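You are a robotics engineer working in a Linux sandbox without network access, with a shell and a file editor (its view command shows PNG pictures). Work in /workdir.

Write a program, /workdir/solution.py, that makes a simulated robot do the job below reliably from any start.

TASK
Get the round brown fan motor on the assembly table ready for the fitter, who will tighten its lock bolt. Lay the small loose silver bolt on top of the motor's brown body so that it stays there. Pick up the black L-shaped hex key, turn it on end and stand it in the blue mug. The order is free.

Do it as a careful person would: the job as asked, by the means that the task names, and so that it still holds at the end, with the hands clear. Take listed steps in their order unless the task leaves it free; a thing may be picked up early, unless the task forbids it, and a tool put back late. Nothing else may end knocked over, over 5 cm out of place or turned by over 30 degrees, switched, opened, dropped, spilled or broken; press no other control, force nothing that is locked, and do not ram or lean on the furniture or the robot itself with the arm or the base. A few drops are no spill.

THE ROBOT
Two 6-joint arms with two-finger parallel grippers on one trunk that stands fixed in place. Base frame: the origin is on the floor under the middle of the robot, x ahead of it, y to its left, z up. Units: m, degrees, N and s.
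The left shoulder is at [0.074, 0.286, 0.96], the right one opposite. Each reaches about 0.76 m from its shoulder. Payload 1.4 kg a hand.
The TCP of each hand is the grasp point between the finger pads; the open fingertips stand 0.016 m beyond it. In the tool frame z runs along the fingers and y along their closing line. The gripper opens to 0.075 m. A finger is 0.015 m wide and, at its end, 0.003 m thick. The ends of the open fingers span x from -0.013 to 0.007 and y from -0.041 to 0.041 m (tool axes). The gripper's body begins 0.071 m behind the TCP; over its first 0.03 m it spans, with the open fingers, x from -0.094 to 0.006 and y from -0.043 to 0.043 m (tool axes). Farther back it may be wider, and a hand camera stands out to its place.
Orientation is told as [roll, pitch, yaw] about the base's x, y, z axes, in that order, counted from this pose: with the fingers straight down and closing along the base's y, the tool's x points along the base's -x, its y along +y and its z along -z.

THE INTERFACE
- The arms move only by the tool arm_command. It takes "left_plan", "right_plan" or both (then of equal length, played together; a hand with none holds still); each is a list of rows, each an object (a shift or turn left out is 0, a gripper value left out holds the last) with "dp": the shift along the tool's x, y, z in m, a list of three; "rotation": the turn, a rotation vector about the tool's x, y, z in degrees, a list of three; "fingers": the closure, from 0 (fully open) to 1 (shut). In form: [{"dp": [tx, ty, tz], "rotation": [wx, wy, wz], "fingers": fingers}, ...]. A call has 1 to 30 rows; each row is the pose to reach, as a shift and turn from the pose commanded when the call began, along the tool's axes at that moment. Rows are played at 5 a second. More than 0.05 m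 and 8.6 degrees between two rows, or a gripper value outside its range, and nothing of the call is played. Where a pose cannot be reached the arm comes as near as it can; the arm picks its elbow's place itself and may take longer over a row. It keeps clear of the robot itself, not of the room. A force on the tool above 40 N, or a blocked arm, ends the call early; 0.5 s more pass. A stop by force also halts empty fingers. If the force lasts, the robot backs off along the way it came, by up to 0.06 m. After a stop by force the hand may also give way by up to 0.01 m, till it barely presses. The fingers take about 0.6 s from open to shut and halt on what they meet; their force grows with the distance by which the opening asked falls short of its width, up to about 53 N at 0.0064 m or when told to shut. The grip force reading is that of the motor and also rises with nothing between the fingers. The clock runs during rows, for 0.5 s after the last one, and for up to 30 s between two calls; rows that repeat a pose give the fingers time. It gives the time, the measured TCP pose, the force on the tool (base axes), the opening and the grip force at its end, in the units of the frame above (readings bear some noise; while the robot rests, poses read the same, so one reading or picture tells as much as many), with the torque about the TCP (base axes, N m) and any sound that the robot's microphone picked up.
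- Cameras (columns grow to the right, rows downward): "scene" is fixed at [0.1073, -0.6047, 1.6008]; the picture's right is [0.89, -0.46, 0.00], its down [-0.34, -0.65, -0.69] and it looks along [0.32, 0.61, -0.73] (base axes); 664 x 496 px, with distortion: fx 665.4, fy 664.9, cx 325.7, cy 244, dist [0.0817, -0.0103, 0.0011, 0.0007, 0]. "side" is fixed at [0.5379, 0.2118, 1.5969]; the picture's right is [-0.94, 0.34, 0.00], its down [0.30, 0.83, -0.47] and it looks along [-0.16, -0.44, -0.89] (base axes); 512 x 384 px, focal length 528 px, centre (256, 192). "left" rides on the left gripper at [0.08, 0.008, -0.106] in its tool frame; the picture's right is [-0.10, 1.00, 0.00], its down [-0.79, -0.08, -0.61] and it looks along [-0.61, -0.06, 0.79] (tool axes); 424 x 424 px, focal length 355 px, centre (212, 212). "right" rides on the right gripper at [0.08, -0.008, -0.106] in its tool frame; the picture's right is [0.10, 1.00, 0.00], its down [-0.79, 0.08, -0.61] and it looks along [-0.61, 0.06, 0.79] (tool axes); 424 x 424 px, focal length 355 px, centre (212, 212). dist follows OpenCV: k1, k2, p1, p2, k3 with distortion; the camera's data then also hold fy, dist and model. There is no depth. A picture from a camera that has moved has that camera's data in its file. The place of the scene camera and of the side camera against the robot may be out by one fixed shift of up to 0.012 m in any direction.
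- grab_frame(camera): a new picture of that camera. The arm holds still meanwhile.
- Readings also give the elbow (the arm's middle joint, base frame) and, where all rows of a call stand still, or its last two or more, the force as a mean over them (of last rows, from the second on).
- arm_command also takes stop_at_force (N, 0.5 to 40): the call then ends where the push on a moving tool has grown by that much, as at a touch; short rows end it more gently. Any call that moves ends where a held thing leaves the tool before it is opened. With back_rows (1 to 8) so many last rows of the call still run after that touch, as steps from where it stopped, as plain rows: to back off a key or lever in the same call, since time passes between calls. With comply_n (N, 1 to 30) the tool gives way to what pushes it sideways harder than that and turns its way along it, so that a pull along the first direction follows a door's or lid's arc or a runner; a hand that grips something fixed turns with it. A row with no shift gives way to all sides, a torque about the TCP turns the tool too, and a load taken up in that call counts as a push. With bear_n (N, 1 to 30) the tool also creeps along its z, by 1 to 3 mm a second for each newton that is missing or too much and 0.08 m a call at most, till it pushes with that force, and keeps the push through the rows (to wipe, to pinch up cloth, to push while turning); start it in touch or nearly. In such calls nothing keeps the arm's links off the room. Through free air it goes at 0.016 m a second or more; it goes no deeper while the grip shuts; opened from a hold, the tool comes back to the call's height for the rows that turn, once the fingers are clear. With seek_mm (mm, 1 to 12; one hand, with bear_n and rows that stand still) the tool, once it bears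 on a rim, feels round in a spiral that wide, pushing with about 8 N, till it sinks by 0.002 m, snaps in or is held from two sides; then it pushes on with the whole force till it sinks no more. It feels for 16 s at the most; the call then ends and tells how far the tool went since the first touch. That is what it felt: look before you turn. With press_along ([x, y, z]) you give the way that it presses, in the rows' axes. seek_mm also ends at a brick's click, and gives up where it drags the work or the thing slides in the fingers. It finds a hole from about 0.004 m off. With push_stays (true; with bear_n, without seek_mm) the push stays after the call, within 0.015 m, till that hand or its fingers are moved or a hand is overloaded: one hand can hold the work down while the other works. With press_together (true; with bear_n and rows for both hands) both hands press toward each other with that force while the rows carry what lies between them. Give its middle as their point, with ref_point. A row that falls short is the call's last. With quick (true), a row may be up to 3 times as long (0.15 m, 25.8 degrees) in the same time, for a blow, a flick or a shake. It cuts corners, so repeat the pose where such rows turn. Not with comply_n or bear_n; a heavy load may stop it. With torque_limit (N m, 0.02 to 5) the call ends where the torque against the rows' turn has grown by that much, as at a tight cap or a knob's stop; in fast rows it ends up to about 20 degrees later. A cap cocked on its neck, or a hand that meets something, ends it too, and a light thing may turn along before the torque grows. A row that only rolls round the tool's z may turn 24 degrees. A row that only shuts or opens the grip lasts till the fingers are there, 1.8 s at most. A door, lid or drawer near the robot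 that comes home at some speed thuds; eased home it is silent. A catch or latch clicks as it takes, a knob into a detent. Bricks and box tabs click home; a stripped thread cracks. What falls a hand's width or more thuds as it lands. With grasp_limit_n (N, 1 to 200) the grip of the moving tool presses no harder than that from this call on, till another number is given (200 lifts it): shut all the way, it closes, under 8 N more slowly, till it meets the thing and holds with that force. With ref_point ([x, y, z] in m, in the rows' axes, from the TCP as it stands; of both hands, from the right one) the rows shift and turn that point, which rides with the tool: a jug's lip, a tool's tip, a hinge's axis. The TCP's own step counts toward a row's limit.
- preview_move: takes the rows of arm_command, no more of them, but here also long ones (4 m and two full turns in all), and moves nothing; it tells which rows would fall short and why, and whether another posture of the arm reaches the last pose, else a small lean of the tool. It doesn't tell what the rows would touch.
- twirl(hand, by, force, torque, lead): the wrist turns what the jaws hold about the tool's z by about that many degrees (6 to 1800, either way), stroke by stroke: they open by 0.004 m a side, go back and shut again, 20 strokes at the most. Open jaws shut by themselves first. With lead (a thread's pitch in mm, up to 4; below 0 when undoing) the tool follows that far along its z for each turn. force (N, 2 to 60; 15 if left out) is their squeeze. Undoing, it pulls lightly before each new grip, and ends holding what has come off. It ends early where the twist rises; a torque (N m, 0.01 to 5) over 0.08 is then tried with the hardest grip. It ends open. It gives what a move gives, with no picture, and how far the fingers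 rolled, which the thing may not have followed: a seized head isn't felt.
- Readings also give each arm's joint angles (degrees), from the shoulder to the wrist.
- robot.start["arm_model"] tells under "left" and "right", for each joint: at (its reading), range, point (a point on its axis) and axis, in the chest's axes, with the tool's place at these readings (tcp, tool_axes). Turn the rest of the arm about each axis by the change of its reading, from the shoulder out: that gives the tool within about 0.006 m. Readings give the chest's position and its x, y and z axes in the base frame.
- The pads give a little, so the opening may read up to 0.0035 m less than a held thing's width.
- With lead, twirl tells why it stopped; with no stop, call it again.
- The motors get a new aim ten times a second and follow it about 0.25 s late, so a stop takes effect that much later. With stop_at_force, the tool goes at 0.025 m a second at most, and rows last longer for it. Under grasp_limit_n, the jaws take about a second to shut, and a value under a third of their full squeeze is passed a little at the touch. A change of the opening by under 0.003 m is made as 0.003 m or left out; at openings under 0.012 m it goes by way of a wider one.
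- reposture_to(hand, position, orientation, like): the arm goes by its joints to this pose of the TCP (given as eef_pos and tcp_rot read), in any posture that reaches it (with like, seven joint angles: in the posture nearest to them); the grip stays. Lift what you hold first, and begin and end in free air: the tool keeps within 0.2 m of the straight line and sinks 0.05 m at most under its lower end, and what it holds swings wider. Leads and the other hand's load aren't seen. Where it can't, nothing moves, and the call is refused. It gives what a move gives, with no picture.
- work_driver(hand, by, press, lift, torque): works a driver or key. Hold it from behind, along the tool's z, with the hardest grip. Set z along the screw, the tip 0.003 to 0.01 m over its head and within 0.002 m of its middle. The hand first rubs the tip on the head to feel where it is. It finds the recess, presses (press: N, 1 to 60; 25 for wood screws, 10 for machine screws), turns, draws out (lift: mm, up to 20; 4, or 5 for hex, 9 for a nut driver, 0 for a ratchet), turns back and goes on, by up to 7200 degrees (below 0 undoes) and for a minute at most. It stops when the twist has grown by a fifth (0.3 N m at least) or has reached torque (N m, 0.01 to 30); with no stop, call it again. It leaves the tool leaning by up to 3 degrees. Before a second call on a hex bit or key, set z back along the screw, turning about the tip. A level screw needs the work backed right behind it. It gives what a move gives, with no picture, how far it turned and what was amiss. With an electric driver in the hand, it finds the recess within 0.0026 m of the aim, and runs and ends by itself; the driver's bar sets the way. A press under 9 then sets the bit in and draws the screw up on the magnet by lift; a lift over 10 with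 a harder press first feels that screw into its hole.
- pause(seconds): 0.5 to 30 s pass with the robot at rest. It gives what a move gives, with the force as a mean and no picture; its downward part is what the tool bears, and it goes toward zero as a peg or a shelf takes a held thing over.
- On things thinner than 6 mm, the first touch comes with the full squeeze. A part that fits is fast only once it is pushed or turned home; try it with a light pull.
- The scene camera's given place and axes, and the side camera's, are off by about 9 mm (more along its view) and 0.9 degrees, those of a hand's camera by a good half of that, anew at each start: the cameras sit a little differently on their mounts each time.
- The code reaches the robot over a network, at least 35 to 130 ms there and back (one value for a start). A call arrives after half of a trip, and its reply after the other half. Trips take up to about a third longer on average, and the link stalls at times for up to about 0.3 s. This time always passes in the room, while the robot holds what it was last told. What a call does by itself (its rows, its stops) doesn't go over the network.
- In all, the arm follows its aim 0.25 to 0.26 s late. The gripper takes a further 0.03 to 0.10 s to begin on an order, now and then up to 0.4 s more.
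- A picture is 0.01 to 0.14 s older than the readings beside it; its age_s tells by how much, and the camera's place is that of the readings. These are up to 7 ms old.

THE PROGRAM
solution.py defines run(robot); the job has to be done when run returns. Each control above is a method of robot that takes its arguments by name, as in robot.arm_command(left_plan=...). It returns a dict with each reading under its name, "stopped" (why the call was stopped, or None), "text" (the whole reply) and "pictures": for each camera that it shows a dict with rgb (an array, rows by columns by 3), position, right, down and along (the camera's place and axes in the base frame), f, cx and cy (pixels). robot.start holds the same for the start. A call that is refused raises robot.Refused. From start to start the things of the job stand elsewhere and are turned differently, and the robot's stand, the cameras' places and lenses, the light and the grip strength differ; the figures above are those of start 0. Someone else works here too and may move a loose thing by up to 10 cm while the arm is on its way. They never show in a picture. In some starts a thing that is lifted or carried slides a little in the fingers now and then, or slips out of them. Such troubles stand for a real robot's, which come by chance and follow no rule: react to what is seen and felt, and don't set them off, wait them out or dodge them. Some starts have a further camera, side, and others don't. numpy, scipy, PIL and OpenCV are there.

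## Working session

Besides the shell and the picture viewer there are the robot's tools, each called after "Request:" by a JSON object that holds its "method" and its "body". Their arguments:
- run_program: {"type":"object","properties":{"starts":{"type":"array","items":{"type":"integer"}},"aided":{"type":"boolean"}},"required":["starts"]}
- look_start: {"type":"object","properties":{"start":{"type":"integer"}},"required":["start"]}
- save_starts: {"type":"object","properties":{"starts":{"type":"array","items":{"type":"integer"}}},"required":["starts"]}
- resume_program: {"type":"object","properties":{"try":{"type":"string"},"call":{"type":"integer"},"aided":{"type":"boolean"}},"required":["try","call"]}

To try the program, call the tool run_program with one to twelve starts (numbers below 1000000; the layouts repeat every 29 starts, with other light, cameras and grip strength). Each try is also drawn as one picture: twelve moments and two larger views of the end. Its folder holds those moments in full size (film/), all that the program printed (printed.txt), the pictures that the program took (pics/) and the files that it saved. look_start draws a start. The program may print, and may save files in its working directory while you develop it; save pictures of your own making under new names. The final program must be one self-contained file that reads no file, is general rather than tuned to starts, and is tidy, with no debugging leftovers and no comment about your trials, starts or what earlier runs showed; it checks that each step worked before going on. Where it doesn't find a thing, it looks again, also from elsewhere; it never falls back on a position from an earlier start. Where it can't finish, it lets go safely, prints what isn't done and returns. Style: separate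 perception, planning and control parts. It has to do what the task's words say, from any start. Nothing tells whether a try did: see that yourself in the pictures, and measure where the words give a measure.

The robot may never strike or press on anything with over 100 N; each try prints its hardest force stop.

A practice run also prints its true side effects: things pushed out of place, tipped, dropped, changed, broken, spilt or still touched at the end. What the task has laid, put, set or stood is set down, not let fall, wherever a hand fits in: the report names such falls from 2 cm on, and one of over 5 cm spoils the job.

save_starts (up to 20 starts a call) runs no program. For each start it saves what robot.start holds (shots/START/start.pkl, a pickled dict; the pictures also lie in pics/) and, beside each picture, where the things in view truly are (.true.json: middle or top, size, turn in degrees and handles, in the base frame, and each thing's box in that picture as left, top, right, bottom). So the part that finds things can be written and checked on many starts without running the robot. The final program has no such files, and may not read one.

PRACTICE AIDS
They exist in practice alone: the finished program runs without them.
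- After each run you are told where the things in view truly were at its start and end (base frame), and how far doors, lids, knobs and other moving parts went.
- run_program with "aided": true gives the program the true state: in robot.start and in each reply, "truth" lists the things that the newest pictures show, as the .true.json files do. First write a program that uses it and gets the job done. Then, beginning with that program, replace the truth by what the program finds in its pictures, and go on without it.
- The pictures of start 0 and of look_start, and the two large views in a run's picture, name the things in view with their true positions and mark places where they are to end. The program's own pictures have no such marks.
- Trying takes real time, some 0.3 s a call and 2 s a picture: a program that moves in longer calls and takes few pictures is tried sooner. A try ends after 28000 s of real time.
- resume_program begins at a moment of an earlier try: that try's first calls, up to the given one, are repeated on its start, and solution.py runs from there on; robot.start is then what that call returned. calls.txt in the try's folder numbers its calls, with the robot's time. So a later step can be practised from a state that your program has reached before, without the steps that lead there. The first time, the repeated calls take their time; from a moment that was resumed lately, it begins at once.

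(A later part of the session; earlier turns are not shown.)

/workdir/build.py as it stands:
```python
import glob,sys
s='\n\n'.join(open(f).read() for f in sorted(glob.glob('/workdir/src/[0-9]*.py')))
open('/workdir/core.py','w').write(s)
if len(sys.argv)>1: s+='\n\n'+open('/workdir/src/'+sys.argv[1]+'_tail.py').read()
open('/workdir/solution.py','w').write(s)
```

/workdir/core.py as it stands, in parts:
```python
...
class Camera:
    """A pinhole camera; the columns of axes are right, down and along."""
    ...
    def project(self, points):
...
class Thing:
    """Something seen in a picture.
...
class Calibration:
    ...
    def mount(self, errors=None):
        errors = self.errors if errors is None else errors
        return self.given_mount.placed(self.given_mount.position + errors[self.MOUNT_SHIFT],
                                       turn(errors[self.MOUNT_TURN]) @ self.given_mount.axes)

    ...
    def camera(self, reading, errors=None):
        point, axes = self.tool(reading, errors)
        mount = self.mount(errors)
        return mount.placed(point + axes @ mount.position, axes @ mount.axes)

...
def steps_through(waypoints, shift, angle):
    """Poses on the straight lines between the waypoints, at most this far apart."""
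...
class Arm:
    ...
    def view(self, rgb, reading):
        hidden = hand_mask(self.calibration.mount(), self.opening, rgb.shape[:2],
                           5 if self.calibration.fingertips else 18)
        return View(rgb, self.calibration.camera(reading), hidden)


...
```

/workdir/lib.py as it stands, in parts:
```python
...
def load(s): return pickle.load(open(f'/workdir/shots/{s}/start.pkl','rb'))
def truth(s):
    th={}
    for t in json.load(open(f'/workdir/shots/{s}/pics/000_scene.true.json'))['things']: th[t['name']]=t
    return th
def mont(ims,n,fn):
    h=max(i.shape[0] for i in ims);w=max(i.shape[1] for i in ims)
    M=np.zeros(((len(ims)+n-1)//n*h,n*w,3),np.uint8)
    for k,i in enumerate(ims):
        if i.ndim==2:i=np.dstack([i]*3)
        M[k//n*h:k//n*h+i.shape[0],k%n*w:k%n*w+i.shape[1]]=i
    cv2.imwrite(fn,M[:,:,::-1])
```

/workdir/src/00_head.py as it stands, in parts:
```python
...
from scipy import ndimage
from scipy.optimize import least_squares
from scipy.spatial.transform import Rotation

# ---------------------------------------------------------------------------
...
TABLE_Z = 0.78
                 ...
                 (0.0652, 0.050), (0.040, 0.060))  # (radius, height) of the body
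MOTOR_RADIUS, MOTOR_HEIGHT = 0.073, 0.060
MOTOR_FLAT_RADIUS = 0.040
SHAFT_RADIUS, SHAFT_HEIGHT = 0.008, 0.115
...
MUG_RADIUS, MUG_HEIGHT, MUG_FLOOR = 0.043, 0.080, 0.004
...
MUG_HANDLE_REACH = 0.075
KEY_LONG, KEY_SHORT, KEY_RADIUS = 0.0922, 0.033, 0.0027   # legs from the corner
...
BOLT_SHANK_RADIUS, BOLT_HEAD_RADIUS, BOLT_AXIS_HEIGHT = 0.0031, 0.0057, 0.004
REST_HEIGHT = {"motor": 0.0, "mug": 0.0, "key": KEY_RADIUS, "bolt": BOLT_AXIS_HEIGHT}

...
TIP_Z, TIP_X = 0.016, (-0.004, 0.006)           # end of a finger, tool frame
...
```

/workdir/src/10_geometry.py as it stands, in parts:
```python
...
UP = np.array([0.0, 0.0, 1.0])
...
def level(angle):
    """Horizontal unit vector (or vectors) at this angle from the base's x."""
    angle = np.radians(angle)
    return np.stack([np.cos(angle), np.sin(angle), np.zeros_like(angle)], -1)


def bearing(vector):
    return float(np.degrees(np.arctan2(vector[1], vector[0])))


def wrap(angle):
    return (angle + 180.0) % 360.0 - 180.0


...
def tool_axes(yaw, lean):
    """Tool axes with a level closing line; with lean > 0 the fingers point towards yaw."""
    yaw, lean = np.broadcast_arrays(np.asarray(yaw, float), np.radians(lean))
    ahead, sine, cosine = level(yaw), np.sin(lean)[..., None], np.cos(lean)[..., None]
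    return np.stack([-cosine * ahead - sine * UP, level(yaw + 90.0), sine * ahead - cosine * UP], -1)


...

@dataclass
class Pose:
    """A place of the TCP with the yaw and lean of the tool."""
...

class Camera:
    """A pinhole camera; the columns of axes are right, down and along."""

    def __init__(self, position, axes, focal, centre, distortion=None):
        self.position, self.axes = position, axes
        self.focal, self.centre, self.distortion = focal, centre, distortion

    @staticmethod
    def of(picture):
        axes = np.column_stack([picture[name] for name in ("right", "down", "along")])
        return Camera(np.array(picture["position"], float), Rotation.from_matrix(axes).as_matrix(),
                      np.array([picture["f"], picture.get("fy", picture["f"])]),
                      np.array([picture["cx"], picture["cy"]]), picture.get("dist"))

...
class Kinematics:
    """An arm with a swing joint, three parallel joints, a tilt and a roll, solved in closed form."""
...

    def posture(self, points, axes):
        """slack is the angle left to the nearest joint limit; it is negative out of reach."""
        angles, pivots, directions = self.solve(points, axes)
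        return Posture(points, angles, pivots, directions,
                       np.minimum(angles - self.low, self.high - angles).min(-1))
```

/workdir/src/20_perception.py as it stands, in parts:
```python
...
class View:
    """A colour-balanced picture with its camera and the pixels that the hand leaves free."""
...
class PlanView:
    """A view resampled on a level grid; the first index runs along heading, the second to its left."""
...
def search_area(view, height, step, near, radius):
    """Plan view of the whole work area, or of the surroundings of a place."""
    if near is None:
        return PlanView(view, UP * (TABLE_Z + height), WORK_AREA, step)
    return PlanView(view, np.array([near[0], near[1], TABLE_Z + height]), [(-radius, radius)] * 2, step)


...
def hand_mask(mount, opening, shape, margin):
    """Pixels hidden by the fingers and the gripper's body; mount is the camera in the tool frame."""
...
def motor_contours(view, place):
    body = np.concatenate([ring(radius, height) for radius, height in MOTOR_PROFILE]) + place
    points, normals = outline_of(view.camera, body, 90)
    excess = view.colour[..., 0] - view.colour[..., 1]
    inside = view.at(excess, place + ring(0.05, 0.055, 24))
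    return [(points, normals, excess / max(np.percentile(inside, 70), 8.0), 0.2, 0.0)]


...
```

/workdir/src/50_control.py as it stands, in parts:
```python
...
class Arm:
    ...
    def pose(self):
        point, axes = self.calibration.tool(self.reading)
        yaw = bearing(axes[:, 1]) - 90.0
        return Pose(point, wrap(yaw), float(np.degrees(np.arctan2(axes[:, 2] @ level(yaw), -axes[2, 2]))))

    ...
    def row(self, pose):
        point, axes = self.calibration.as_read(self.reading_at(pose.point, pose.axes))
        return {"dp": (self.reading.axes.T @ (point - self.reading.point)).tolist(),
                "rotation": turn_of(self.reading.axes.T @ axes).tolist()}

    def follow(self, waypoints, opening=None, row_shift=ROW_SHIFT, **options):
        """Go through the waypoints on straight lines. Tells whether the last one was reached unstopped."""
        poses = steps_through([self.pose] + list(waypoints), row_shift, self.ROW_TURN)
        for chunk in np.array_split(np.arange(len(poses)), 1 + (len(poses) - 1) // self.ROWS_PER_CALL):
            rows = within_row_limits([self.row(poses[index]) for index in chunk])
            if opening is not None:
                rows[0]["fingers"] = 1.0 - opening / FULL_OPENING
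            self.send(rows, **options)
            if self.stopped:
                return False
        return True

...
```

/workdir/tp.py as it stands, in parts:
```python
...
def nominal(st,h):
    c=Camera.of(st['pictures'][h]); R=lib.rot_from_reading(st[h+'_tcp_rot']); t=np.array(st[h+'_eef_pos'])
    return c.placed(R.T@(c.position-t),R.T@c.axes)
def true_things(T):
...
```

View /workdir/view/a.png

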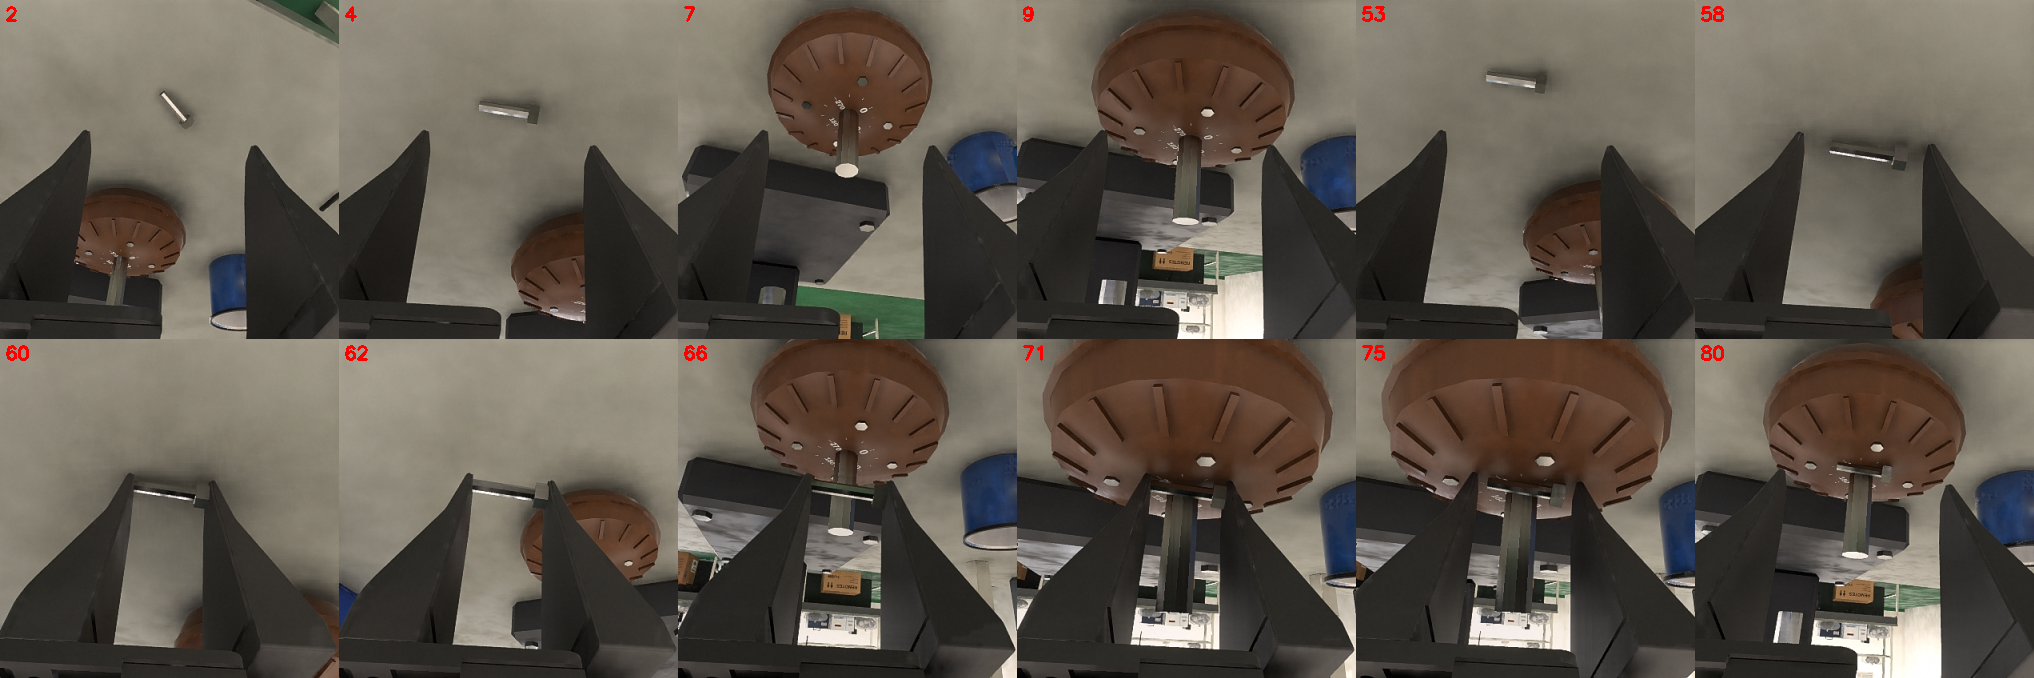

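```bash
cd /workdir
python3 - <<'EOF'
p='/workdir/src/10_geometry.py'; s=open(p).read()
a=s.index('@dataclass\nclass Pose'); b=s.index('class Camera:')
s=s[:a]+'''def combinations(*choices):
    """Flat arrays that together run through every combination of the choices."""
    return [grid.ravel() for grid in np.meshgrid(*choices, indexing="ij")]


@dataclass
class Pose:
    """A place of the TCP with the yaw and lean of the tool, or an array of such poses."""
    point: np.ndarray
    yaw: float
    lean: float

    @property
    def axes(self):
        return tool_axes(self.yaw, self.lean)

    def __getitem__(self, index):
        return Pose(self.point[index], self.yaw[index], self.lean[index])

    def shifted(self, shift):
        return Pose(self.point + shift, self.yaw, self.lean)

    def raised(self, height):
        return self.shifted(UP * height)

    @staticmethod
    def carrying(tool_point, place, yaw, lean):
        """The pose that brings a point of the tool frame to a place."""
        return Pose(place - np.einsum("...ij,...j->...i", tool_axes(yaw, lean), tool_point), yaw, lean)

    @staticmethod
    def along(waypoints, shift, angle):
        """Poses on the straight lines from the first waypoint on, at most this far apart."""
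        corners = np.array([np.r_[pose.point, pose.yaw, pose.lean] for pose in waypoints])
        steps = []
        for start, end in zip(corners, corners[1:]):
            count = 1 + int(max(np.linalg.norm((end - start)[:3]) / shift, np.linalg.norm((end - start)[3:]) / angle))
            steps.append(np.linspace(start, end, count + 1)[1:])
        steps = np.concatenate(steps)
        return Pose(steps[:, :3], steps[:, 3], steps[:, 4])


'''+s[b:]
s=s.replace('''    def posture(self, points, axes):''','''    def facing(self, place):
        """Direction of a place as seen from the arm's base."""
        return bearing(place - self.base)

    def unwound(self, yaw, place):
        """The yaw, by whole turns, nearest to the direction in which the arm reaches."""
        return self.facing(place) + wrap(yaw - self.facing(place))

    def posture(self, points, axes):''')
open(p,'w').write(s)
p='/workdir/src/00_head.py'; s=open(p).read()
s=s.replace("from scipy.optimize import least_squares\n","from scipy.optimize import least_squares\nfrom scipy.spatial import cKDTree\n")
s=s.replace("""MOTOR_RADIUS, MOTOR_HEIGHT = 0.073, 0.060
MOTOR_FLAT_RADIUS = 0.040""","""MOTOR_RADIUS, MOTOR_HEIGHT, MOTOR_FLAT_RADIUS = 0.073, 0.057, 0.048""")
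s=s.replace("REST_HEIGHT =","POST_RADIUS, TOTE_HEIGHT, STORES_HEIGHT = 0.027, 0.145, 0.18\nREST_HEIGHT =")
open(p,'w').write(s)
p='/workdir/src/50_control.py'; s=open(p).read()
s=s.replace("poses = steps_through([self.pose] + list(waypoints), row_shift, self.ROW_TURN)","poses = Pose.along([self.pose, *waypoints], row_shift, self.ROW_TURN)")
s=s.replace("np.array_split(np.arange(len(poses)), 1 + (len(poses) - 1) // self.ROWS_PER_CALL)","np.array_split(np.arange(len(poses.yaw)), 1 + (len(poses.yaw) - 1) // self.ROWS_PER_CALL)")
s=s.replace("return Pose(point, wrap(yaw), float(np.degrees(np.arctan2(axes[:, 2] @ level(yaw), -axes[2, 2]))))",
"lean = float(np.degrees(np.arctan2(axes[:, 2] @ level(yaw), -axes[2, 2])))\n        return Pose(point, self.kinematics.unwound(yaw, point), lean)")
open(p,'w').write(s)
EOF
cat > src/40_planning.py <<'EOF'
# ---------------------------------------------------------------------------
# Planning
# ---------------------------------------------------------------------------
class Obstacle:
    """Upright cylinders of one radius and height, standing on the table."""

    def __init__(self, name, places, radius, height):
        self.name, self.radius, self.top = name, radius, TABLE_Z + height
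        self.places = cKDTree(np.atleast_2d(places)[:, :2])

    def distance(self, points):
        beside, above = self.places.query(points[..., :2])[0] - self.radius, points[..., 2] - self.top
        return np.hypot(np.maximum(beside, 0), np.maximum(above, 0)) + np.minimum(np.maximum(beside, above), 0)


def obstacles_of(things, tote_cells):
    """All that the arms have to keep clear of. The table to the left of the shelf's post holds stores."""
    obstacles = []
    if "motor" in things:
        obstacles += [Obstacle("motor", things["motor"].place, MOTOR_RADIUS, MOTOR_HEIGHT),
                      Obstacle("shaft", things["motor"].place, SHAFT_RADIUS, SHAFT_HEIGHT)]
    if "mug" in things:
        obstacles += [Obstacle("mug", things["mug"].place, MUG_RADIUS, MUG_HEIGHT),
                      Obstacle("handle", things["mug"].place, MUG_HANDLE_REACH, MUG_HEIGHT - 0.01)]
    if "post" in things:
        stores = np.column_stack(combinations(np.arange(-0.18, 0.0, 0.04), np.arange(0.15, 0.4, 0.04)))
        obstacles += [Obstacle("post", things["post"].place, POST_RADIUS + 0.01, 1.0),
                      Obstacle("stores", things["post"].place[:2] + stores, 0.09, STORES_HEIGHT)]
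    if len(tote_cells):
        obstacles.append(Obstacle("tote", tote_cells, 0.02, TOTE_HEIGHT))
    return obstacles


def finger_spheres(opening):
    """Spheres (x, y, z, radius) that fill the two fingers, in the tool frame."""
    spheres = []
    for share in (0.05, 0.25, 0.5, 0.75, 1.0):
        radius = 0.003 + 0.011 * share
        for x in np.linspace(TIP_X[1] - radius, TIP_X[0] - 0.09 * share + radius, 1 + round(3 * share)):
            spheres += [[x, side * (opening / 2 + radius), TIP_Z - 0.086 * share, radius] for side in (-1, 1)]
    return np.array(spheres)


HAND_SPHERES = np.array([[x, y, -0.09, 0.022] for x in (-0.074, -0.044, -0.014) for y in (-0.025, 0.025)]
                        + [[-0.044, 0.0, -0.125, 0.036], [0.01, 0.0, -0.13, 0.012],
                           [0.045, 0.0, -0.122, 0.012], [0.084, 0.0, -0.112, 0.019]])


def arm_spheres(posture):
    """Centres and radii of spheres that fill the arm from its shoulder to its wrist."""
    _, shoulder, elbow, knuckle, wrist, _ = np.moveaxis(posture.pivots, -2, 0)
    centres = ([wrist, wrist + 0.04 * posture.directions[..., 4, :]]
               + [knuckle + share * (elbow - knuckle) for share in (0.0, 0.25, 0.5, 0.75)]
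               + [elbow + share * (shoulder - elbow) for share in (0.0, 0.3, 0.6)])
    return np.stack(centres, -2), np.full(len(centres), 0.045)


class Planner:
    """Rates poses of one arm by reach and clearance, and finds routes between them."""
    LEAST_SLACK, GOOD_SLACK = 4.0, 14.0
    LEAST_CLEARANCE, GOOD_CLEARANCE = 0.004, 0.030
    CEILING = TABLE_Z + 0.25      # for the TCP, so that the wrist stays under the shelf

    def __init__(self, kinematics, mount, obstacles, opening, load=None):
        self.kinematics, self.mount, self.obstacles = kinematics, mount, obstacles
        self.opening, self.load = opening, np.zeros((0, 4)) if load is None else load

    def holding(self, opening, load=None):
        return Planner(self.kinematics, self.mount, self.obstacles, opening, load)

    def rating(self, pose, touching=()):
        """1 with room to spare, 0 at the least that will do. The fingers may come near the things named."""
        axes = pose.axes
        posture = self.kinematics.posture(pose.point, axes)
        fingers = np.r_[finger_spheres(self.opening), self.load]
        own = np.r_[fingers, HAND_SPHERES]
        centres, radii = arm_spheres(posture)
        centres = np.concatenate([pose.point[..., None, :] + own[:, :3] @ np.swapaxes(axes, -1, -2), centres], -2)
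        radii, rest = np.r_[own[:, 3], radii], len(fingers)
        clearance = (centres[..., 2] - TABLE_Z - radii)[..., rest:].min(-1)
        for obstacle in self.obstacles:
            first = rest if obstacle.name in touching else 0
            clearance = np.minimum(clearance, (obstacle.distance(centres[..., first:, :]) - radii[first:]).min(-1))
        return np.minimum.reduce([(posture.slack - self.LEAST_SLACK) / (self.GOOD_SLACK - self.LEAST_SLACK),
                                  (clearance - self.LEAST_CLEARANCE) / (self.GOOD_CLEARANCE - self.LEAST_CLEARANCE),
                                  (self.CEILING - pose.point[..., 2]) / 0.001, np.ones_like(clearance)])

    def rating_of_descent(self, pose, height, touching=()):
        return np.minimum.reduce([self.rating(pose.raised(share * height), touching) for share in (0.0, 0.5, 1.0)])

    def route(self, start, goal):
        """Waypoints of the shortest of the safest ways to a pose, or None."""
        ends = min(self.rating(start), self.rating(goal), 0.9)
        best, best_value = None, -np.inf
        for waypoints in self.route_choices(start, goal):
            poses = Pose.along([start, *waypoints], 0.012, 4.0)
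            worst = self.rating(poses).min()
            value = min(worst, ends) - len(poses.yaw) / 300
            if worst > min(ends, 0.0) - 0.1 and value > best_value:
                best, best_value = waypoints, value
                if len(waypoints) == 1 and worst >= ends - 0.05:
                    break
        return best

    def route_choices(self, start, goal):
        def over(pose, height, lean, pull):
            point = np.r_[pose.point[:2], max(pose.point[2], TABLE_Z + height)]
            return Pose(point - pull * level(self.kinematics.facing(point)), pose.yaw, max(pose.lean, lean))

        yield [goal]
        for height, lean, pull in zip(*combinations([0.10, 0.16, 0.21], [0.0, 20.0, 40.0], [0.0, 0.07, 0.16])):
            first, last = over(start, height, lean, pull), over(goal, height, lean, pull)
            yield from ([first, goal], [last, goal], [first, last, goal])
            middle = Pose((first.point + last.point) / 2, (first.yaw + last.yaw) / 2, max(first.lean, last.lean))
            yield [first, replace(middle, yaw=self.kinematics.facing(middle.point)), last, goal]

    def sight_line(self, row):
        """Direction, in the tool frame, of the ray through the middle of a picture row."""
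        line = self.mount.axes @ [0.0, (row - self.mount.centre[1]) / self.mount.focal[1], 1.0]
        return line / np.linalg.norm(line)

    def look_pose(self, target, distance, row, yaw, lean):
        """The pose nearest to the one asked for from which the camera sees a target in this row, or None."""
        yaws, leans, distances = combinations(yaw + np.arange(-120.0, 121.0, 10.0), np.arange(-10.0, 56.0, 5.0),
                                              distance * np.array([1.0, 1.15, 1.3, 1.6]))
        poses = Pose.carrying(self.mount.position + distances[:, None] * self.sight_line(row), target,
                              self.kinematics.unwound(yaws, target), leans)
        rating = self.rating(poses) - 9 * (poses.point[:, 2] < TABLE_Z + 0.035)
        choice = best_of(rating, np.abs(yaws - yaw) / 120 + np.abs(leans - lean) / 60 + distances / distance - 1)
        return None if choice is None else poses[choice[0]]


def best_of(rating, cost):
    """Index and worth of the best of some choices, or None if none of them will do."""
    worth = np.where(rating >= 0, np.sqrt(np.abs(rating)) - cost, -np.inf)
    index = int(np.argmax(worth))
    return (index, float(worth[index])) if np.isfinite(worth[index]) else None


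@dataclass
class Grip:
    """How a lying thing is taken: the pose, the opening before it, and the thing in the tool frame."""
    pose: Pose
    opening: float
    load: np.ndarray
    reverse: bool = False
    worth: float = 0.0


def pinch_point(lean, height):
    """The point of the finger pads, in the tool frame, that is at this height when the tips touch the table."""
    lean = np.asarray(lean, float)
    down = -tool_axes(0.0, lean)[..., 2, :]
    corner = np.where(lean[..., None] > 0, [TIP_X[1], 0.0, TIP_Z], [TIP_X[0], 0.0, TIP_Z])
    middle = np.array([np.mean(TIP_X), 0.0, TIP_Z])
    share = np.clip(np.abs(lean) / 40, 0, 1)[..., None]
    foot = middle + share * (corner - middle)
    return foot + (((corner - foot) * down).sum(-1, keepdims=True) - height) * down


def thing_in_tool(pose, points, radius):
    return np.column_stack([(points - pose.point) @ pose.axes, np.full(len(points), radius)])


# --- bolt ------------------------------------------------------------------
BOLT_OPENING, BOLT_RELEASE, BOLT_SEAT_RADIUS = 0.060, 0.046, 0.026


def plan_bolt_grip(planner, bolt):
    """Take the bolt by its two ends, so that it can be laid down at any lean."""
    across, leans = combinations([-90.0, 90.0], np.arange(-20.0, 41.0, 2.5))
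    poses = Pose.carrying(pinch_point(leans, BOLT_AXIS_HEIGHT), bolt.place,
                          planner.kinematics.unwound(bolt.heading + across, bolt.place), leans)
    choice = best_of(planner.holding(BOLT_OPENING).rating_of_descent(poses, 0.05), np.abs(leans - 10) / 80)
    if choice is None:
        return None
    pose = poses[choice[0]]
    points = bolt.place + np.linspace(-0.014, 0.014, 3)[:, None] * level(bolt.heading)
    return Grip(pose, BOLT_OPENING, thing_in_tool(pose, points, BOLT_HEAD_RADIUS), worth=choice[1])


def plan_bolt_seat(planner, motor, grip, keep=None):
    """The pose that lays the held bolt on the flat top of the motor, across the near side of the shaft."""
    facing = planner.kinematics.facing(motor.place)
    yaws, leans = combinations(facing + np.arange(-90.0, 91.0, 10.0), np.arange(10.0, 61.0, 2.5))
    seats = motor.place + UP * (MOTOR_HEIGHT + BOLT_AXIS_HEIGHT) - BOLT_SEAT_RADIUS * level(yaws)
    poses = Pose.carrying(grip.load[:, :3].mean(0), seats, yaws, leans)
    rating = planner.holding(BOLT_RELEASE).rating_of_descent(poses, 0.045, touching=("motor", "shaft"))
    choice = best_of(rating, np.abs(yaws - (facing if keep is None else keep.yaw)) / 200 + np.abs(leans - 30) / 100)
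    return None if choice is None else (poses[choice[0]], choice[1])


# --- key -------------------------------------------------------------------
KEY_OPENING, KEY_RELEASE, KEY_ENTRY_HEIGHT = 0.026, 0.014, 0.10
KEY_HOLD_FROM_TIP, KEY_HOLD_FROM_CORNER = 0.011, 0.016


def key_points(key):
    return np.r_[key.place + np.linspace(0.0, KEY_LONG, 6)[:, None] * level(key.heading),
                 key.place + np.array([[0.5], [1.0]]) * KEY_SHORT * level(key.heading + 90.0 * key.side)]


def key_grip(planner, key, reverse, lean, hold=None):
    """A grip across the long leg. The leg runs on towards the camera, to its corner or, reversed, to its tip."""
    if hold is None:
        hold = KEY_HOLD_FROM_CORNER if reverse else KEY_LONG - KEY_HOLD_FROM_TIP
    place = key.place + hold * level(key.heading)
    pose = Pose.carrying(pinch_point(lean, KEY_RADIUS), place,
                         planner.kinematics.unwound(key.heading + 180.0 * reverse, place), lean)
    return Grip(pose, KEY_OPENING, thing_in_tool(pose, key_points(key), KEY_RADIUS), reverse)


def plan_key_stand(planner, mug, grip, keep=None):
    """The pose that stands the held key on the mug's floor, tilted a little towards the far rim."""
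    facing = planner.kinematics.facing(mug.place)
    yaws, tilts = combinations(facing + np.arange(-90.0, 91.0, 10.0), np.arange(9.0, 25.0, 3.0))
    leans = grip.pose.lean + 90.0 - tilts
    foot, toe = (grip.load[5, :3], grip.load[5, :3]) if grip.reverse else (grip.load[0, :3], grip.load[-1, :3])
    ahead = 0.018 - np.linalg.norm(foot - [0.0, 0.0, TIP_Z]) * np.sin(np.radians(tilts))
    places = mug.place + UP * (MUG_FLOOR + KEY_RADIUS) + ahead[:, None] * level(yaws)
    poses = Pose.carrying(foot + 0.3 * (toe - foot), places, yaws, leans)
    rating = planner.holding(KEY_RELEASE).rating_of_descent(poses, KEY_ENTRY_HEIGHT, touching=("mug", "handle"))
    choice = best_of(rating - 9 * (leans > 80),
                     np.abs(yaws - (facing if keep is None else keep.yaw)) / 200 + np.abs(tilts - 14) / 60)
    return None if choice is None else (poses[choice[0]], choice[1])


def plan_key_grip(planner, key, mug):
    """The best grip on the key from which it can also be stood in the mug."""
    best = None
    for reverse, lean in zip(*combinations([False, True], np.arange(-20.0, 13.0, 4.0))):
        grip = key_grip(planner, key, bool(reverse), lean)
        rating = planner.holding(KEY_OPENING).rating_of_descent(grip.pose, 0.04)
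        stand = plan_key_stand(planner, mug, grip) if rating >= 0 else None
        if stand:
            grip.worth = min(np.sqrt(rating), stand[1]) + 0.2 * stand[1] - abs(lean + 6) / 100 - 0.25 * reverse
            best = grip if best is None or grip.worth > best.worth else best
    return best
EOF
python3 build.py && cat > cov.py <<'EOF'
from tp import *
import time
POST={}
def things_of(s):
    T=true_things(lib.truth(s))
    th={n:Thing(n,p,h,-1) for n,(p,h) in T.items()}
    return th
if __name__=='__main__':
  for s in range(29):
    st=lib.load(s); th=things_of(s); ob=obstacles_of(th,[]); line=f'{s:2d} '; t0=time.time()
    for h in('left','right'):
        P=Planner(Kinematics(st,h),nominal(st,h),ob,.075)
        g=plan_bolt_grip(P,th['bolt']); se=g and plan_bolt_seat(P,th['motor'],g)
        line+=f'| {h[0]} bolt '+(f'{g.worth:4.2f} l{g.pose.lean:3.0f} ' if g else ' '*10)+(f'{se[1]:4.2f} l{se[0].lean:3.0f}' if se else ' '*9)
        g=plan_key_grip(P,th['key'],th['mug']); se=g and plan_key_stand(P,th['mug'],g)
        line+=' key '+(f'{g.worth:5.2f} r{int(g.reverse)} l{g.pose.lean:3.0f}>{se[0].lean:3.0f} ' if g else ' '*18)
    print(line,round(time.time()-t0,1))
EOF
python3 cov.py
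```

```text
 0 | l bolt                     key  0.09 r0 l 12> 78 | r bolt 0.62 l -5 1.00 l 30 key  0.52 r0 l  8> 74  0.2
 1 | l bolt 0.72 l 32 0.82 l 48 key  0.91 r1 l -8> 67 | r bolt 0.97 l 12 1.00 l 30 key  0.83 r0 l  4> 70  0.2
 2 | l bolt                     key  0.66 r1 l  0> 66 | r bolt 1.00 l 10 1.00 l 30 key                    0.1
 3 | l bolt                     key  0.36 r1 l -4> 68 | r bolt 0.81 l -5 1.00 l 30 key                    0.1
 4 | l bolt                     key                   | r bolt 1.00 l 10 1.00 l 30 key  1.16 r0 l -8> 67  0.2
 5 | l bolt                     key  0.46 r1 l  4> 70 | r bolt 1.00 l 10 1.00 l 30 key  0.81 r0 l  0> 75  0.2
 6 | l bolt                     key  1.16 r0 l -8> 67 | r bolt 0.77 l 28 1.00 l 30 key                    0.3
 7 | l bolt                     key  0.85 r1 l -4> 68 | r bolt 1.00 l 10 1.00 l 30 key                    0.2
 8 | l bolt                     key  1.00 r0 l  0> 69 | r bolt 1.00 l 10 1.00 l 30 key  1.00 r0 l  0> 69  0.4
 9 | l bolt                     key  1.16 r0 l -8> 67 | r bolt 1.00 l 10 1.00 l 30 key  0.91 r1 l -8> 67  0.4
10 | l bolt                     key  0.46 r1 l  4> 70 | r bolt 1.00 l 10 1.00 l 30 key  0.85 r1 l -4> 68  0.2
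11 | l bolt                     key  0.52 r0 l  8> 74 | r bolt 1.00 l 10 1.00 l 30 key  1.16 r0 l -8> 67  0.3
12 | l bolt                     key  0.85 r1 l -4> 68 | r bolt 1.00 l 10 1.00 l 30 key  1.16 r0 l -8> 67  0.4
13 | l bolt                     key                   | r bolt 0.81 l 25 1.00 l 30 key                    0.1
14 | l bolt                     key                   | r bolt 1.00 l 10 1.00 l 30 key                    0.1
15 | l bolt                     key                   | r bolt 1.00 l 10 1.00 l 30 key  0.96 r0 l-20> 55  0.2
16 | l bolt                     key  0.11 r1 l  8> 74 | r bolt 0.91 l 18 0.88 l 42 key                    0.1
17 | l bolt 0.78 l 28 0.97 l 32 key  0.23 r0 l  8> 74 | r bolt 1.00 l 10 0.95 l 35 key                    0.2
18 | l bolt 1.00 l 10 1.00 l 30 key  1.08 r0 l-16> 59 | r bolt 1.00 l 10 1.00 l 30 key                    0.3
19 | l bolt 0.60 l 40 0.88 l 42 key  1.16 r0 l -8> 67 | r bolt 1.00 l 10 0.88 l 40 key                    0.2
20 | l bolt                     key  1.16 r0 l -8> 67 | r bolt 1.00 l 10 1.00 l 30 key  0.05 r1 l  8> 74  0.3
21 | l bolt                     key  0.91 r1 l -8> 67 | r bolt 1.00 l 10 1.00 l 30 key                    0.2
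22 | l bolt                     key  0.69 r1 l  0> 66 | r bolt 0.84 l 22 1.00 l 30 key                    0.2
23 | l bolt                     key  1.08 r0 l-16> 59 | r bolt 1.00 l 10 1.00 l 30 key                    0.3
24 | l bolt 1.00 l 10 1.00 l 30 key  0.83 r0 l  4> 70 | r bolt 1.00 l 10 1.00 l 30 key                    0.4
25 | l bolt 0.60 l 40 0.13 l 60 key                   | r bolt 1.00 l 10 0.95 l 35 key                    0.1
26 | l bolt                     key  1.01 r0 l -4> 71 | r bolt 1.00 l 10 0.95 l 35 key                    0.3
27 | l bolt                     key  1.16 r0 l -8> 67 | r bolt 1.00 l 10 1.00 l 30 key                    0.3
28 | l bolt                     key  0.11 r1 l  8> 74 | r bolt 1.00 l 10 1.00 l 30 key  0.88 r1 l -8> 67  0.2
```

```bash
cd /workdir
cat >> src/20_perception.py <<'EOF'


# --- furniture -------------------------------------------------------------
def find_post(view, near=None, search=0.12):
    """The shelf's post: a pale bar with two straight, upright edges that end on the table."""
    feet = search_area(view, 0.0, 0.004, near, search)
    feet = feet.points[feet.free]
    if len(feet) == 0:
        return None
    sight = (feet - view.camera.position) * [1, 1, 0]
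    across = np.cross(UP, sight / np.linalg.norm(sight, axis=1, keepdims=True))
    half = POST_SIDE / 2 * np.abs(across).sum(1, keepdims=True)
    light = np.log(cv2.GaussianBlur(view.colour.mean(2), (0, 0), 0.8) + 10)
    slope = np.dstack([cv2.Sobel(light, cv2.CV_32F, *order, scale=0.125) for order in ((1, 0), (0, 1))])
    pale = ((view.tinted < 0.25) & (view.light > 0.6 * np.percentile(view.light, 70))).astype(np.float32)

    def at(image, pixels):
        return cv2.remap(image, np.clip(pixels, -1e4, 1e4).astype(np.float32), None, cv2.INTER_LINEAR)

    def edges(heights):
        """How well both edges show at these heights, and how many of the samples are in sight."""
        axis = feet + heights[:, None, None] * UP
        upward = view.camera.project(axis + 0.01 * UP) - view.camera.project(axis)
        normal = upward[..., ::-1] * [1, -1] / (np.linalg.norm(upward, axis=-1, keepdims=True) + 1e-9)
        seen = at(view.free, view.camera.project(axis))
        sides = []
        for side in (-1, 1):
            pixels = [view.camera.project(axis + side * across * (half + play)) for play in np.linspace(-0.003, 0.003, 5)]
            steep = np.max([np.abs((at(slope, p) * normal).sum(-1)) * at(view.free, p) for p in pixels], axis=0)
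            sides.append((np.clip((steep - 0.008) / 0.025, 0, 1) * seen).sum(0) / (seen.sum(0) + 0.5))
        return np.minimum(*sides), (at(pale, view.camera.project(axis)) * seen).sum(0) / (seen.sum(0) + 1e-9), seen.mean(0)

    low, low_pale, low_seen = edges(np.linspace(0.008, 0.05, 5))
    high, high_pale, high_seen = edges(np.linspace(0.06, 0.26, 11))
    reach = np.abs(sight[:, 2] - 1)
    beyond, _, _ = edges(np.linspace(-0.06, -0.025, 4))
    ground = np.mean([at(pale, view.camera.project(feet[None] - d * np.cross(across, UP))) for d in (0.035, 0.05)], axis=0)[0]
    scores = (0.4 * low + 0.6 * high) * low_pale * high_pale * (1 - beyond) * (high_seen > 0.25) * (low_seen > 0.7) * ground
    best = int(np.argmax(scores))
    return Thing("post", feet[best], score=float(scores[best]))


def find_tote(view, mug):
    """Cells of the table under the big blue tote: blue is seen both at their foot and at the tote's height."""
    blue = cv2.morphologyEx((view.blueness > 0.15).astype(np.float32), cv2.MORPH_CLOSE, np.ones((5, 5))) * view.free
    foot, top = (search_area(view, height, 0.015, None, None) for height in (0.02, TOTE_HEIGHT - 0.02))
    cells = foot.points[(foot.of(blue) > 0.5) & (top.of(blue) > 0.5) & foot.free & top.free]
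    return cells if mug is None else cells[np.linalg.norm((cells - mug.place)[:, :2], axis=1) > 0.13]
EOF
sed -i 's/^POST_RADIUS, TOTE_HEIGHT, STORES_HEIGHT = 0.027/POST_SIDE, TOTE_HEIGHT, STORES_HEIGHT = 0.036/' src/00_head.py
sed -i 's/POST_RADIUS + 0.01/POST_SIDE/' src/40_planning.py
python3 build.py && cat > tpost.py <<'EOF'
from tp import *
ims=[]
for s in sorted(int(x) for x in os.listdir('shots'))[int(sys.argv[1]):int(sys.argv[2])]:
    st=lib.load(s); line=f'{s:4d}'; T=true_things(lib.truth(s))
    for c in('scene','side','left'):
        p=st['pictures'][c]
        hid=hand_mask(nominal(st,c),.075,p['rgb'].shape[:2],18) if c in('left','right') else None
        v=View(p['rgb'],Camera.of(p),hid); t0=time.time(); r=find_post(v)
        line+=f' | {r.place[0]:.3f} {r.place[1]:6.3f} {r.score:.2f}'
        im=p['rgb'].copy(); u=v.camera.project(np.array([r.place,r.place+UP*.25])).astype(int); cv2.line(im,tuple(u[0]),tuple(u[1]),(255,0,0),2)
        cv2.putText(im,f'{s} {r.score:.2f}',(5,30),0,1,(255,255,0),2)
        if c!='left': ims.append(cv2.resize(im,(332,248),interpolation=cv2.INTER_AREA))
    print(line,round(time.time()-t0,2))
lib.mont(ims,6,'view/a.png')
EOF
python3 tpost.py 0 40
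```

```text
   0 | 0.624  0.280 0.94 | 0.348 -0.556 0.45 | 0.560  0.012 0.39 0.37Traceback (most recent call last):
  File "/workdir/tpost.py", line 8, in <module>
    v=View(p['rgb'],Camera.of(p),hid); t0=time.time(); r=find_post(v)
                                                         ~~~~~~~~~^^^
  File "/workdir/core.py", line 687, in find_post
    low, low_pale, low_seen = edges(np.linspace(0.008, 0.05, 5))
                              ~~~~~^^^^^^^^^^^^^^^^^^^^^^^^^^^^^
  File "/workdir/core.py", line 679, in edges
    seen = at(view.free, view.camera.project(axis))
  File "/workdir/core.py", line 672, in at
    return cv2.remap(image, np.clip(pixels, -1e4, 1e4).astype(np.float32), None, cv2.INTER_LINEAR)
           ~~~~~~~~~^^^^^^^^^^^^^^^^^^^^^^^^^^^^^^^^^^^^^^^^^^^^^^^^^^^^^^^^^^^^^^^^^^^^^^^^^^^^^^
cv2.error: OpenCV(4.12.0) /io/opencv/modules/imgproc/src/imgwarp.cpp:1713: error: (-215:Assertion failed) dst.cols < SHRT_MAX && dst.rows < SHRT_MAX && src.cols < SHRT_MAX && src.rows < SHRT_MAX in function 'remap'
```

```bash
cd /workdir && python3 - <<'EOF'
p='/workdir/src/20_perception.py'; s=open(p).read()
a=s.index('def find_post'); b=s.index('def find_tote')
s=s[:a]+'''def find_post(view):
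    """The shelf's post: a pale bar with two straight, upright edges that end on the table."""
    plan = PlanView(view, UP * TABLE_Z, POST_AREA, 0.004)
    feet = plan.points[plan.free]
    if len(feet) == 0:
        return None
    sight = (feet - view.camera.position) * [1, 1, 0]
    sight /= np.linalg.norm(sight, axis=1, keepdims=True)
    across = np.cross(UP, sight)
    half_width = POST_SIDE / 2 * np.abs(across).sum(1, keepdims=True)
    light = np.log(cv2.GaussianBlur(view.colour.mean(2), (0, 0), 0.8) + 10)
    slope = np.dstack([cv2.Sobel(light, cv2.CV_32F, *order, scale=0.125) * view.free for order in ((1, 0), (0, 1))])
    pale = ((view.tinted < 0.25) & (view.light > 0.5 * np.percentile(view.light, 70))).astype(np.float32)

    def at(image, points):
        pixels = np.clip(view.camera.project(points), -1e4, 1e4).astype(np.float32)
        return cv2.remap(image, pixels, None, cv2.INTER_LINEAR)

    def bar(heights):
        """How well both edges show at these heights, how pale it is between them, and how much is in sight."""
        axis = feet + heights[:, None, None] * UP
        upward = view.camera.project(axis + 0.01 * UP) - view.camera.project(axis)
        normal = upward[..., ::-1] * [1, -1] / (np.linalg.norm(upward, axis=-1, keepdims=True) + 1e-9)
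        seen, sides = at(view.free, axis), []
        for side in (-1, 1):
            steep = np.max([np.abs((at(slope, axis + side * across * (half_width + play)) * normal).sum(-1))
                            for play in np.linspace(-0.003, 0.003, 5)], axis=0)
            sides.append((np.clip((steep - 0.008) / 0.025, 0, 1) * seen).sum(0) / (seen.sum(0) + 0.3))
        return np.minimum(*sides), (at(pale, axis) * seen).sum(0) / (seen.sum(0) + 1e-9), seen.mean(0)

    low, low_pale, low_seen = bar(np.linspace(0.008, 0.05, 5))
    high, high_pale, high_seen = bar(np.linspace(0.06, 0.26, 11))
    below = bar(np.linspace(-0.06, -0.025, 4))[0]
    front = feet - np.array([0.035, 0.05])[:, None, None] * sight
    scores = ((0.4 * low + 0.6 * high) * low_pale * high_pale * (1 - below) * (high_seen > 0.25) * (low_seen > 0.7)
              * (at(pale, front) * at(view.free, front)).mean(0))
    best = int(np.argmax(scores))
    return Thing("post", feet[best], score=float(scores[best]))


'''+s[b:]
open(p,'w').write(s)
p='/workdir/src/00_head.py'; s=open(p).read()
s=s.replace("\nMOTOR_PROFILE","POST_AREA = ((0.40, 0.80), (0.08, 0.48))\n\nMOTOR_PROFILE",1)
open(p,'w').write(s)
EOF
sed -i "s/r=find_post(v)/r=find_post(v) or Thing('',UP)/" tpost.py; python3 build.py; python3 tpost.py 0 40 | tail -40; python3 tpost.py 0 18 >/dev/null
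```

```text
   0 | 0.624  0.280 0.96 | 0.432  0.080 0.00 | 0.400  0.200 0.00 0.03
   1 | 0.548  0.208 0.90 | 0.552  0.268 0.81 | 0.400  0.080 0.00 0.03
   2 | 0.596  0.296 0.88 | 0.596  0.224 0.73 | 0.532  0.204 0.33 0.07
   3 | 0.416  0.096 0.48 | 0.596  0.180 0.96 | 0.400  0.100 0.12 0.05
   4 | 0.684  0.132 0.70 | 0.620  0.328 0.93 | 0.476  0.092 0.18 0.04
   5 | 0.400  0.084 0.21 | 0.652  0.344 0.96 | 0.532  0.084 0.24 0.05
   6 | 0.592  0.284 0.77 | 0.636  0.304 0.92 | 0.580  0.264 0.37 0.11
   7 | 0.660  0.208 0.96 | 0.552  0.200 0.93 | 0.400  0.116 0.25 0.13
   8 | 0.612  0.192 0.71 | 0.716  0.368 0.89 | 0.560  0.280 0.87 0.1
   9 | 0.640  0.096 0.56 | 0.604  0.276 0.93 | 0.456  0.080 0.14 0.04
  10 | 0.644  0.264 0.94 | 0.692  0.120 0.21 | 0.588  0.268 0.56 0.11
  11 | 0.556  0.204 0.46 | 0.596  0.208 0.95 | 0.468  0.108 0.02 0.04
  12 | 0.560  0.204 0.82 | 0.552  0.308 0.63 | 0.468  0.080 0.02 0.03
  13 | 0.560  0.384 0.70 | 0.544  0.272 0.93 | 0.428  0.152 0.31 0.1
  14 | 0.520  0.272 0.96 | 0.560  0.300 0.66 | 0.476  0.148 0.26 0.09
  15 | 0.448  0.096 0.26 | 0.636  0.464 0.57 | 0.492  0.104 0.12 0.04
  16 | 0.660  0.256 0.96 | 0.672  0.400 0.73 | 0.476  0.152 0.26 0.05
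  17 | 0.612  0.380 0.86 | 0.672  0.184 0.49 | 0.572  0.212 0.84 0.09
  18 | 0.560  0.284 0.96 | 0.540  0.272 0.90 | 0.420  0.144 0.28 0.08
  19 | 0.640  0.228 0.58 | 0.636  0.196 0.96 | 0.568  0.180 0.35 0.07
  20 | 0.600  0.268 0.76 | 0.596  0.220 0.96 | 0.584  0.180 0.84 0.07
  21 | 0.536  0.220 0.40 | 0.552  0.312 0.83 | 0.460  0.164 0.15 0.09
  22 | 0.600  0.268 0.95 | 0.592  0.240 0.94 | 0.400  0.096 0.12 0.05
  23 | 0.616  0.168 0.63 | 0.556  0.296 0.69 | 0.488  0.092 0.19 0.04
  24 | 0.560  0.280 0.95 | 0.556  0.276 0.96 | 0.536  0.084 0.37 0.09
  25 | 0.632  0.272 0.83 | 0.640  0.424 0.80 | 0.532  0.136 0.34 0.05
  26 | 0.596  0.276 0.88 | 0.632  0.192 0.77 | 0.576  0.100 0.24 0.06
  27 | 0.440  0.208 0.40 | 0.592  0.208 0.94 | 0.424  0.140 0.37 0.06
  28 | 0.592  0.332 0.95 | 0.412  0.164 0.51 | 0.420  0.096 0.17 0.04
  29 | 0.596  0.244 0.96 | 0.400  0.080 0.00 | 0.400  0.080 0.00 0.02
  30 | 0.552  0.204 0.96 | 0.568  0.376 0.41 | 0.540  0.088 0.02 0.03
  31 | 0.616  0.236 0.69 | 0.584  0.328 0.82 | 0.536  0.196 0.38 0.06
  58 | 0.584  0.264 0.95 | 0.624  0.124 0.46 | 0.528  0.092 0.02 0.03
  59 | 0.532  0.220 0.96 | 0.400  0.084 0.01 | 0.528  0.108 0.01 0.03
1000 | 0.560  0.264 0.92 | 0.540  0.272 0.96 | 0.472  0.148 0.25 0.06
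2001 | 0.616  0.272 0.95 | 0.656  0.080 0.16 | 0.568  0.252 0.82 0.1
3002 | 0.424  0.104 0.23 | 0.572  0.252 0.96 | 0.476  0.084 0.02 0.03
4003 | 0.532  0.080 0.07 | 0.552  0.248 0.96 | 0.400  0.240 0.05 0.04
5004 | 0.664  0.360 0.82 | 0.724  0.220 0.69 | 0.476  0.148 0.13 0.04
6005 | 0.576  0.288 0.82 | 0.600  0.324 0.65 | 0.480  0.192 0.33 0.07
```

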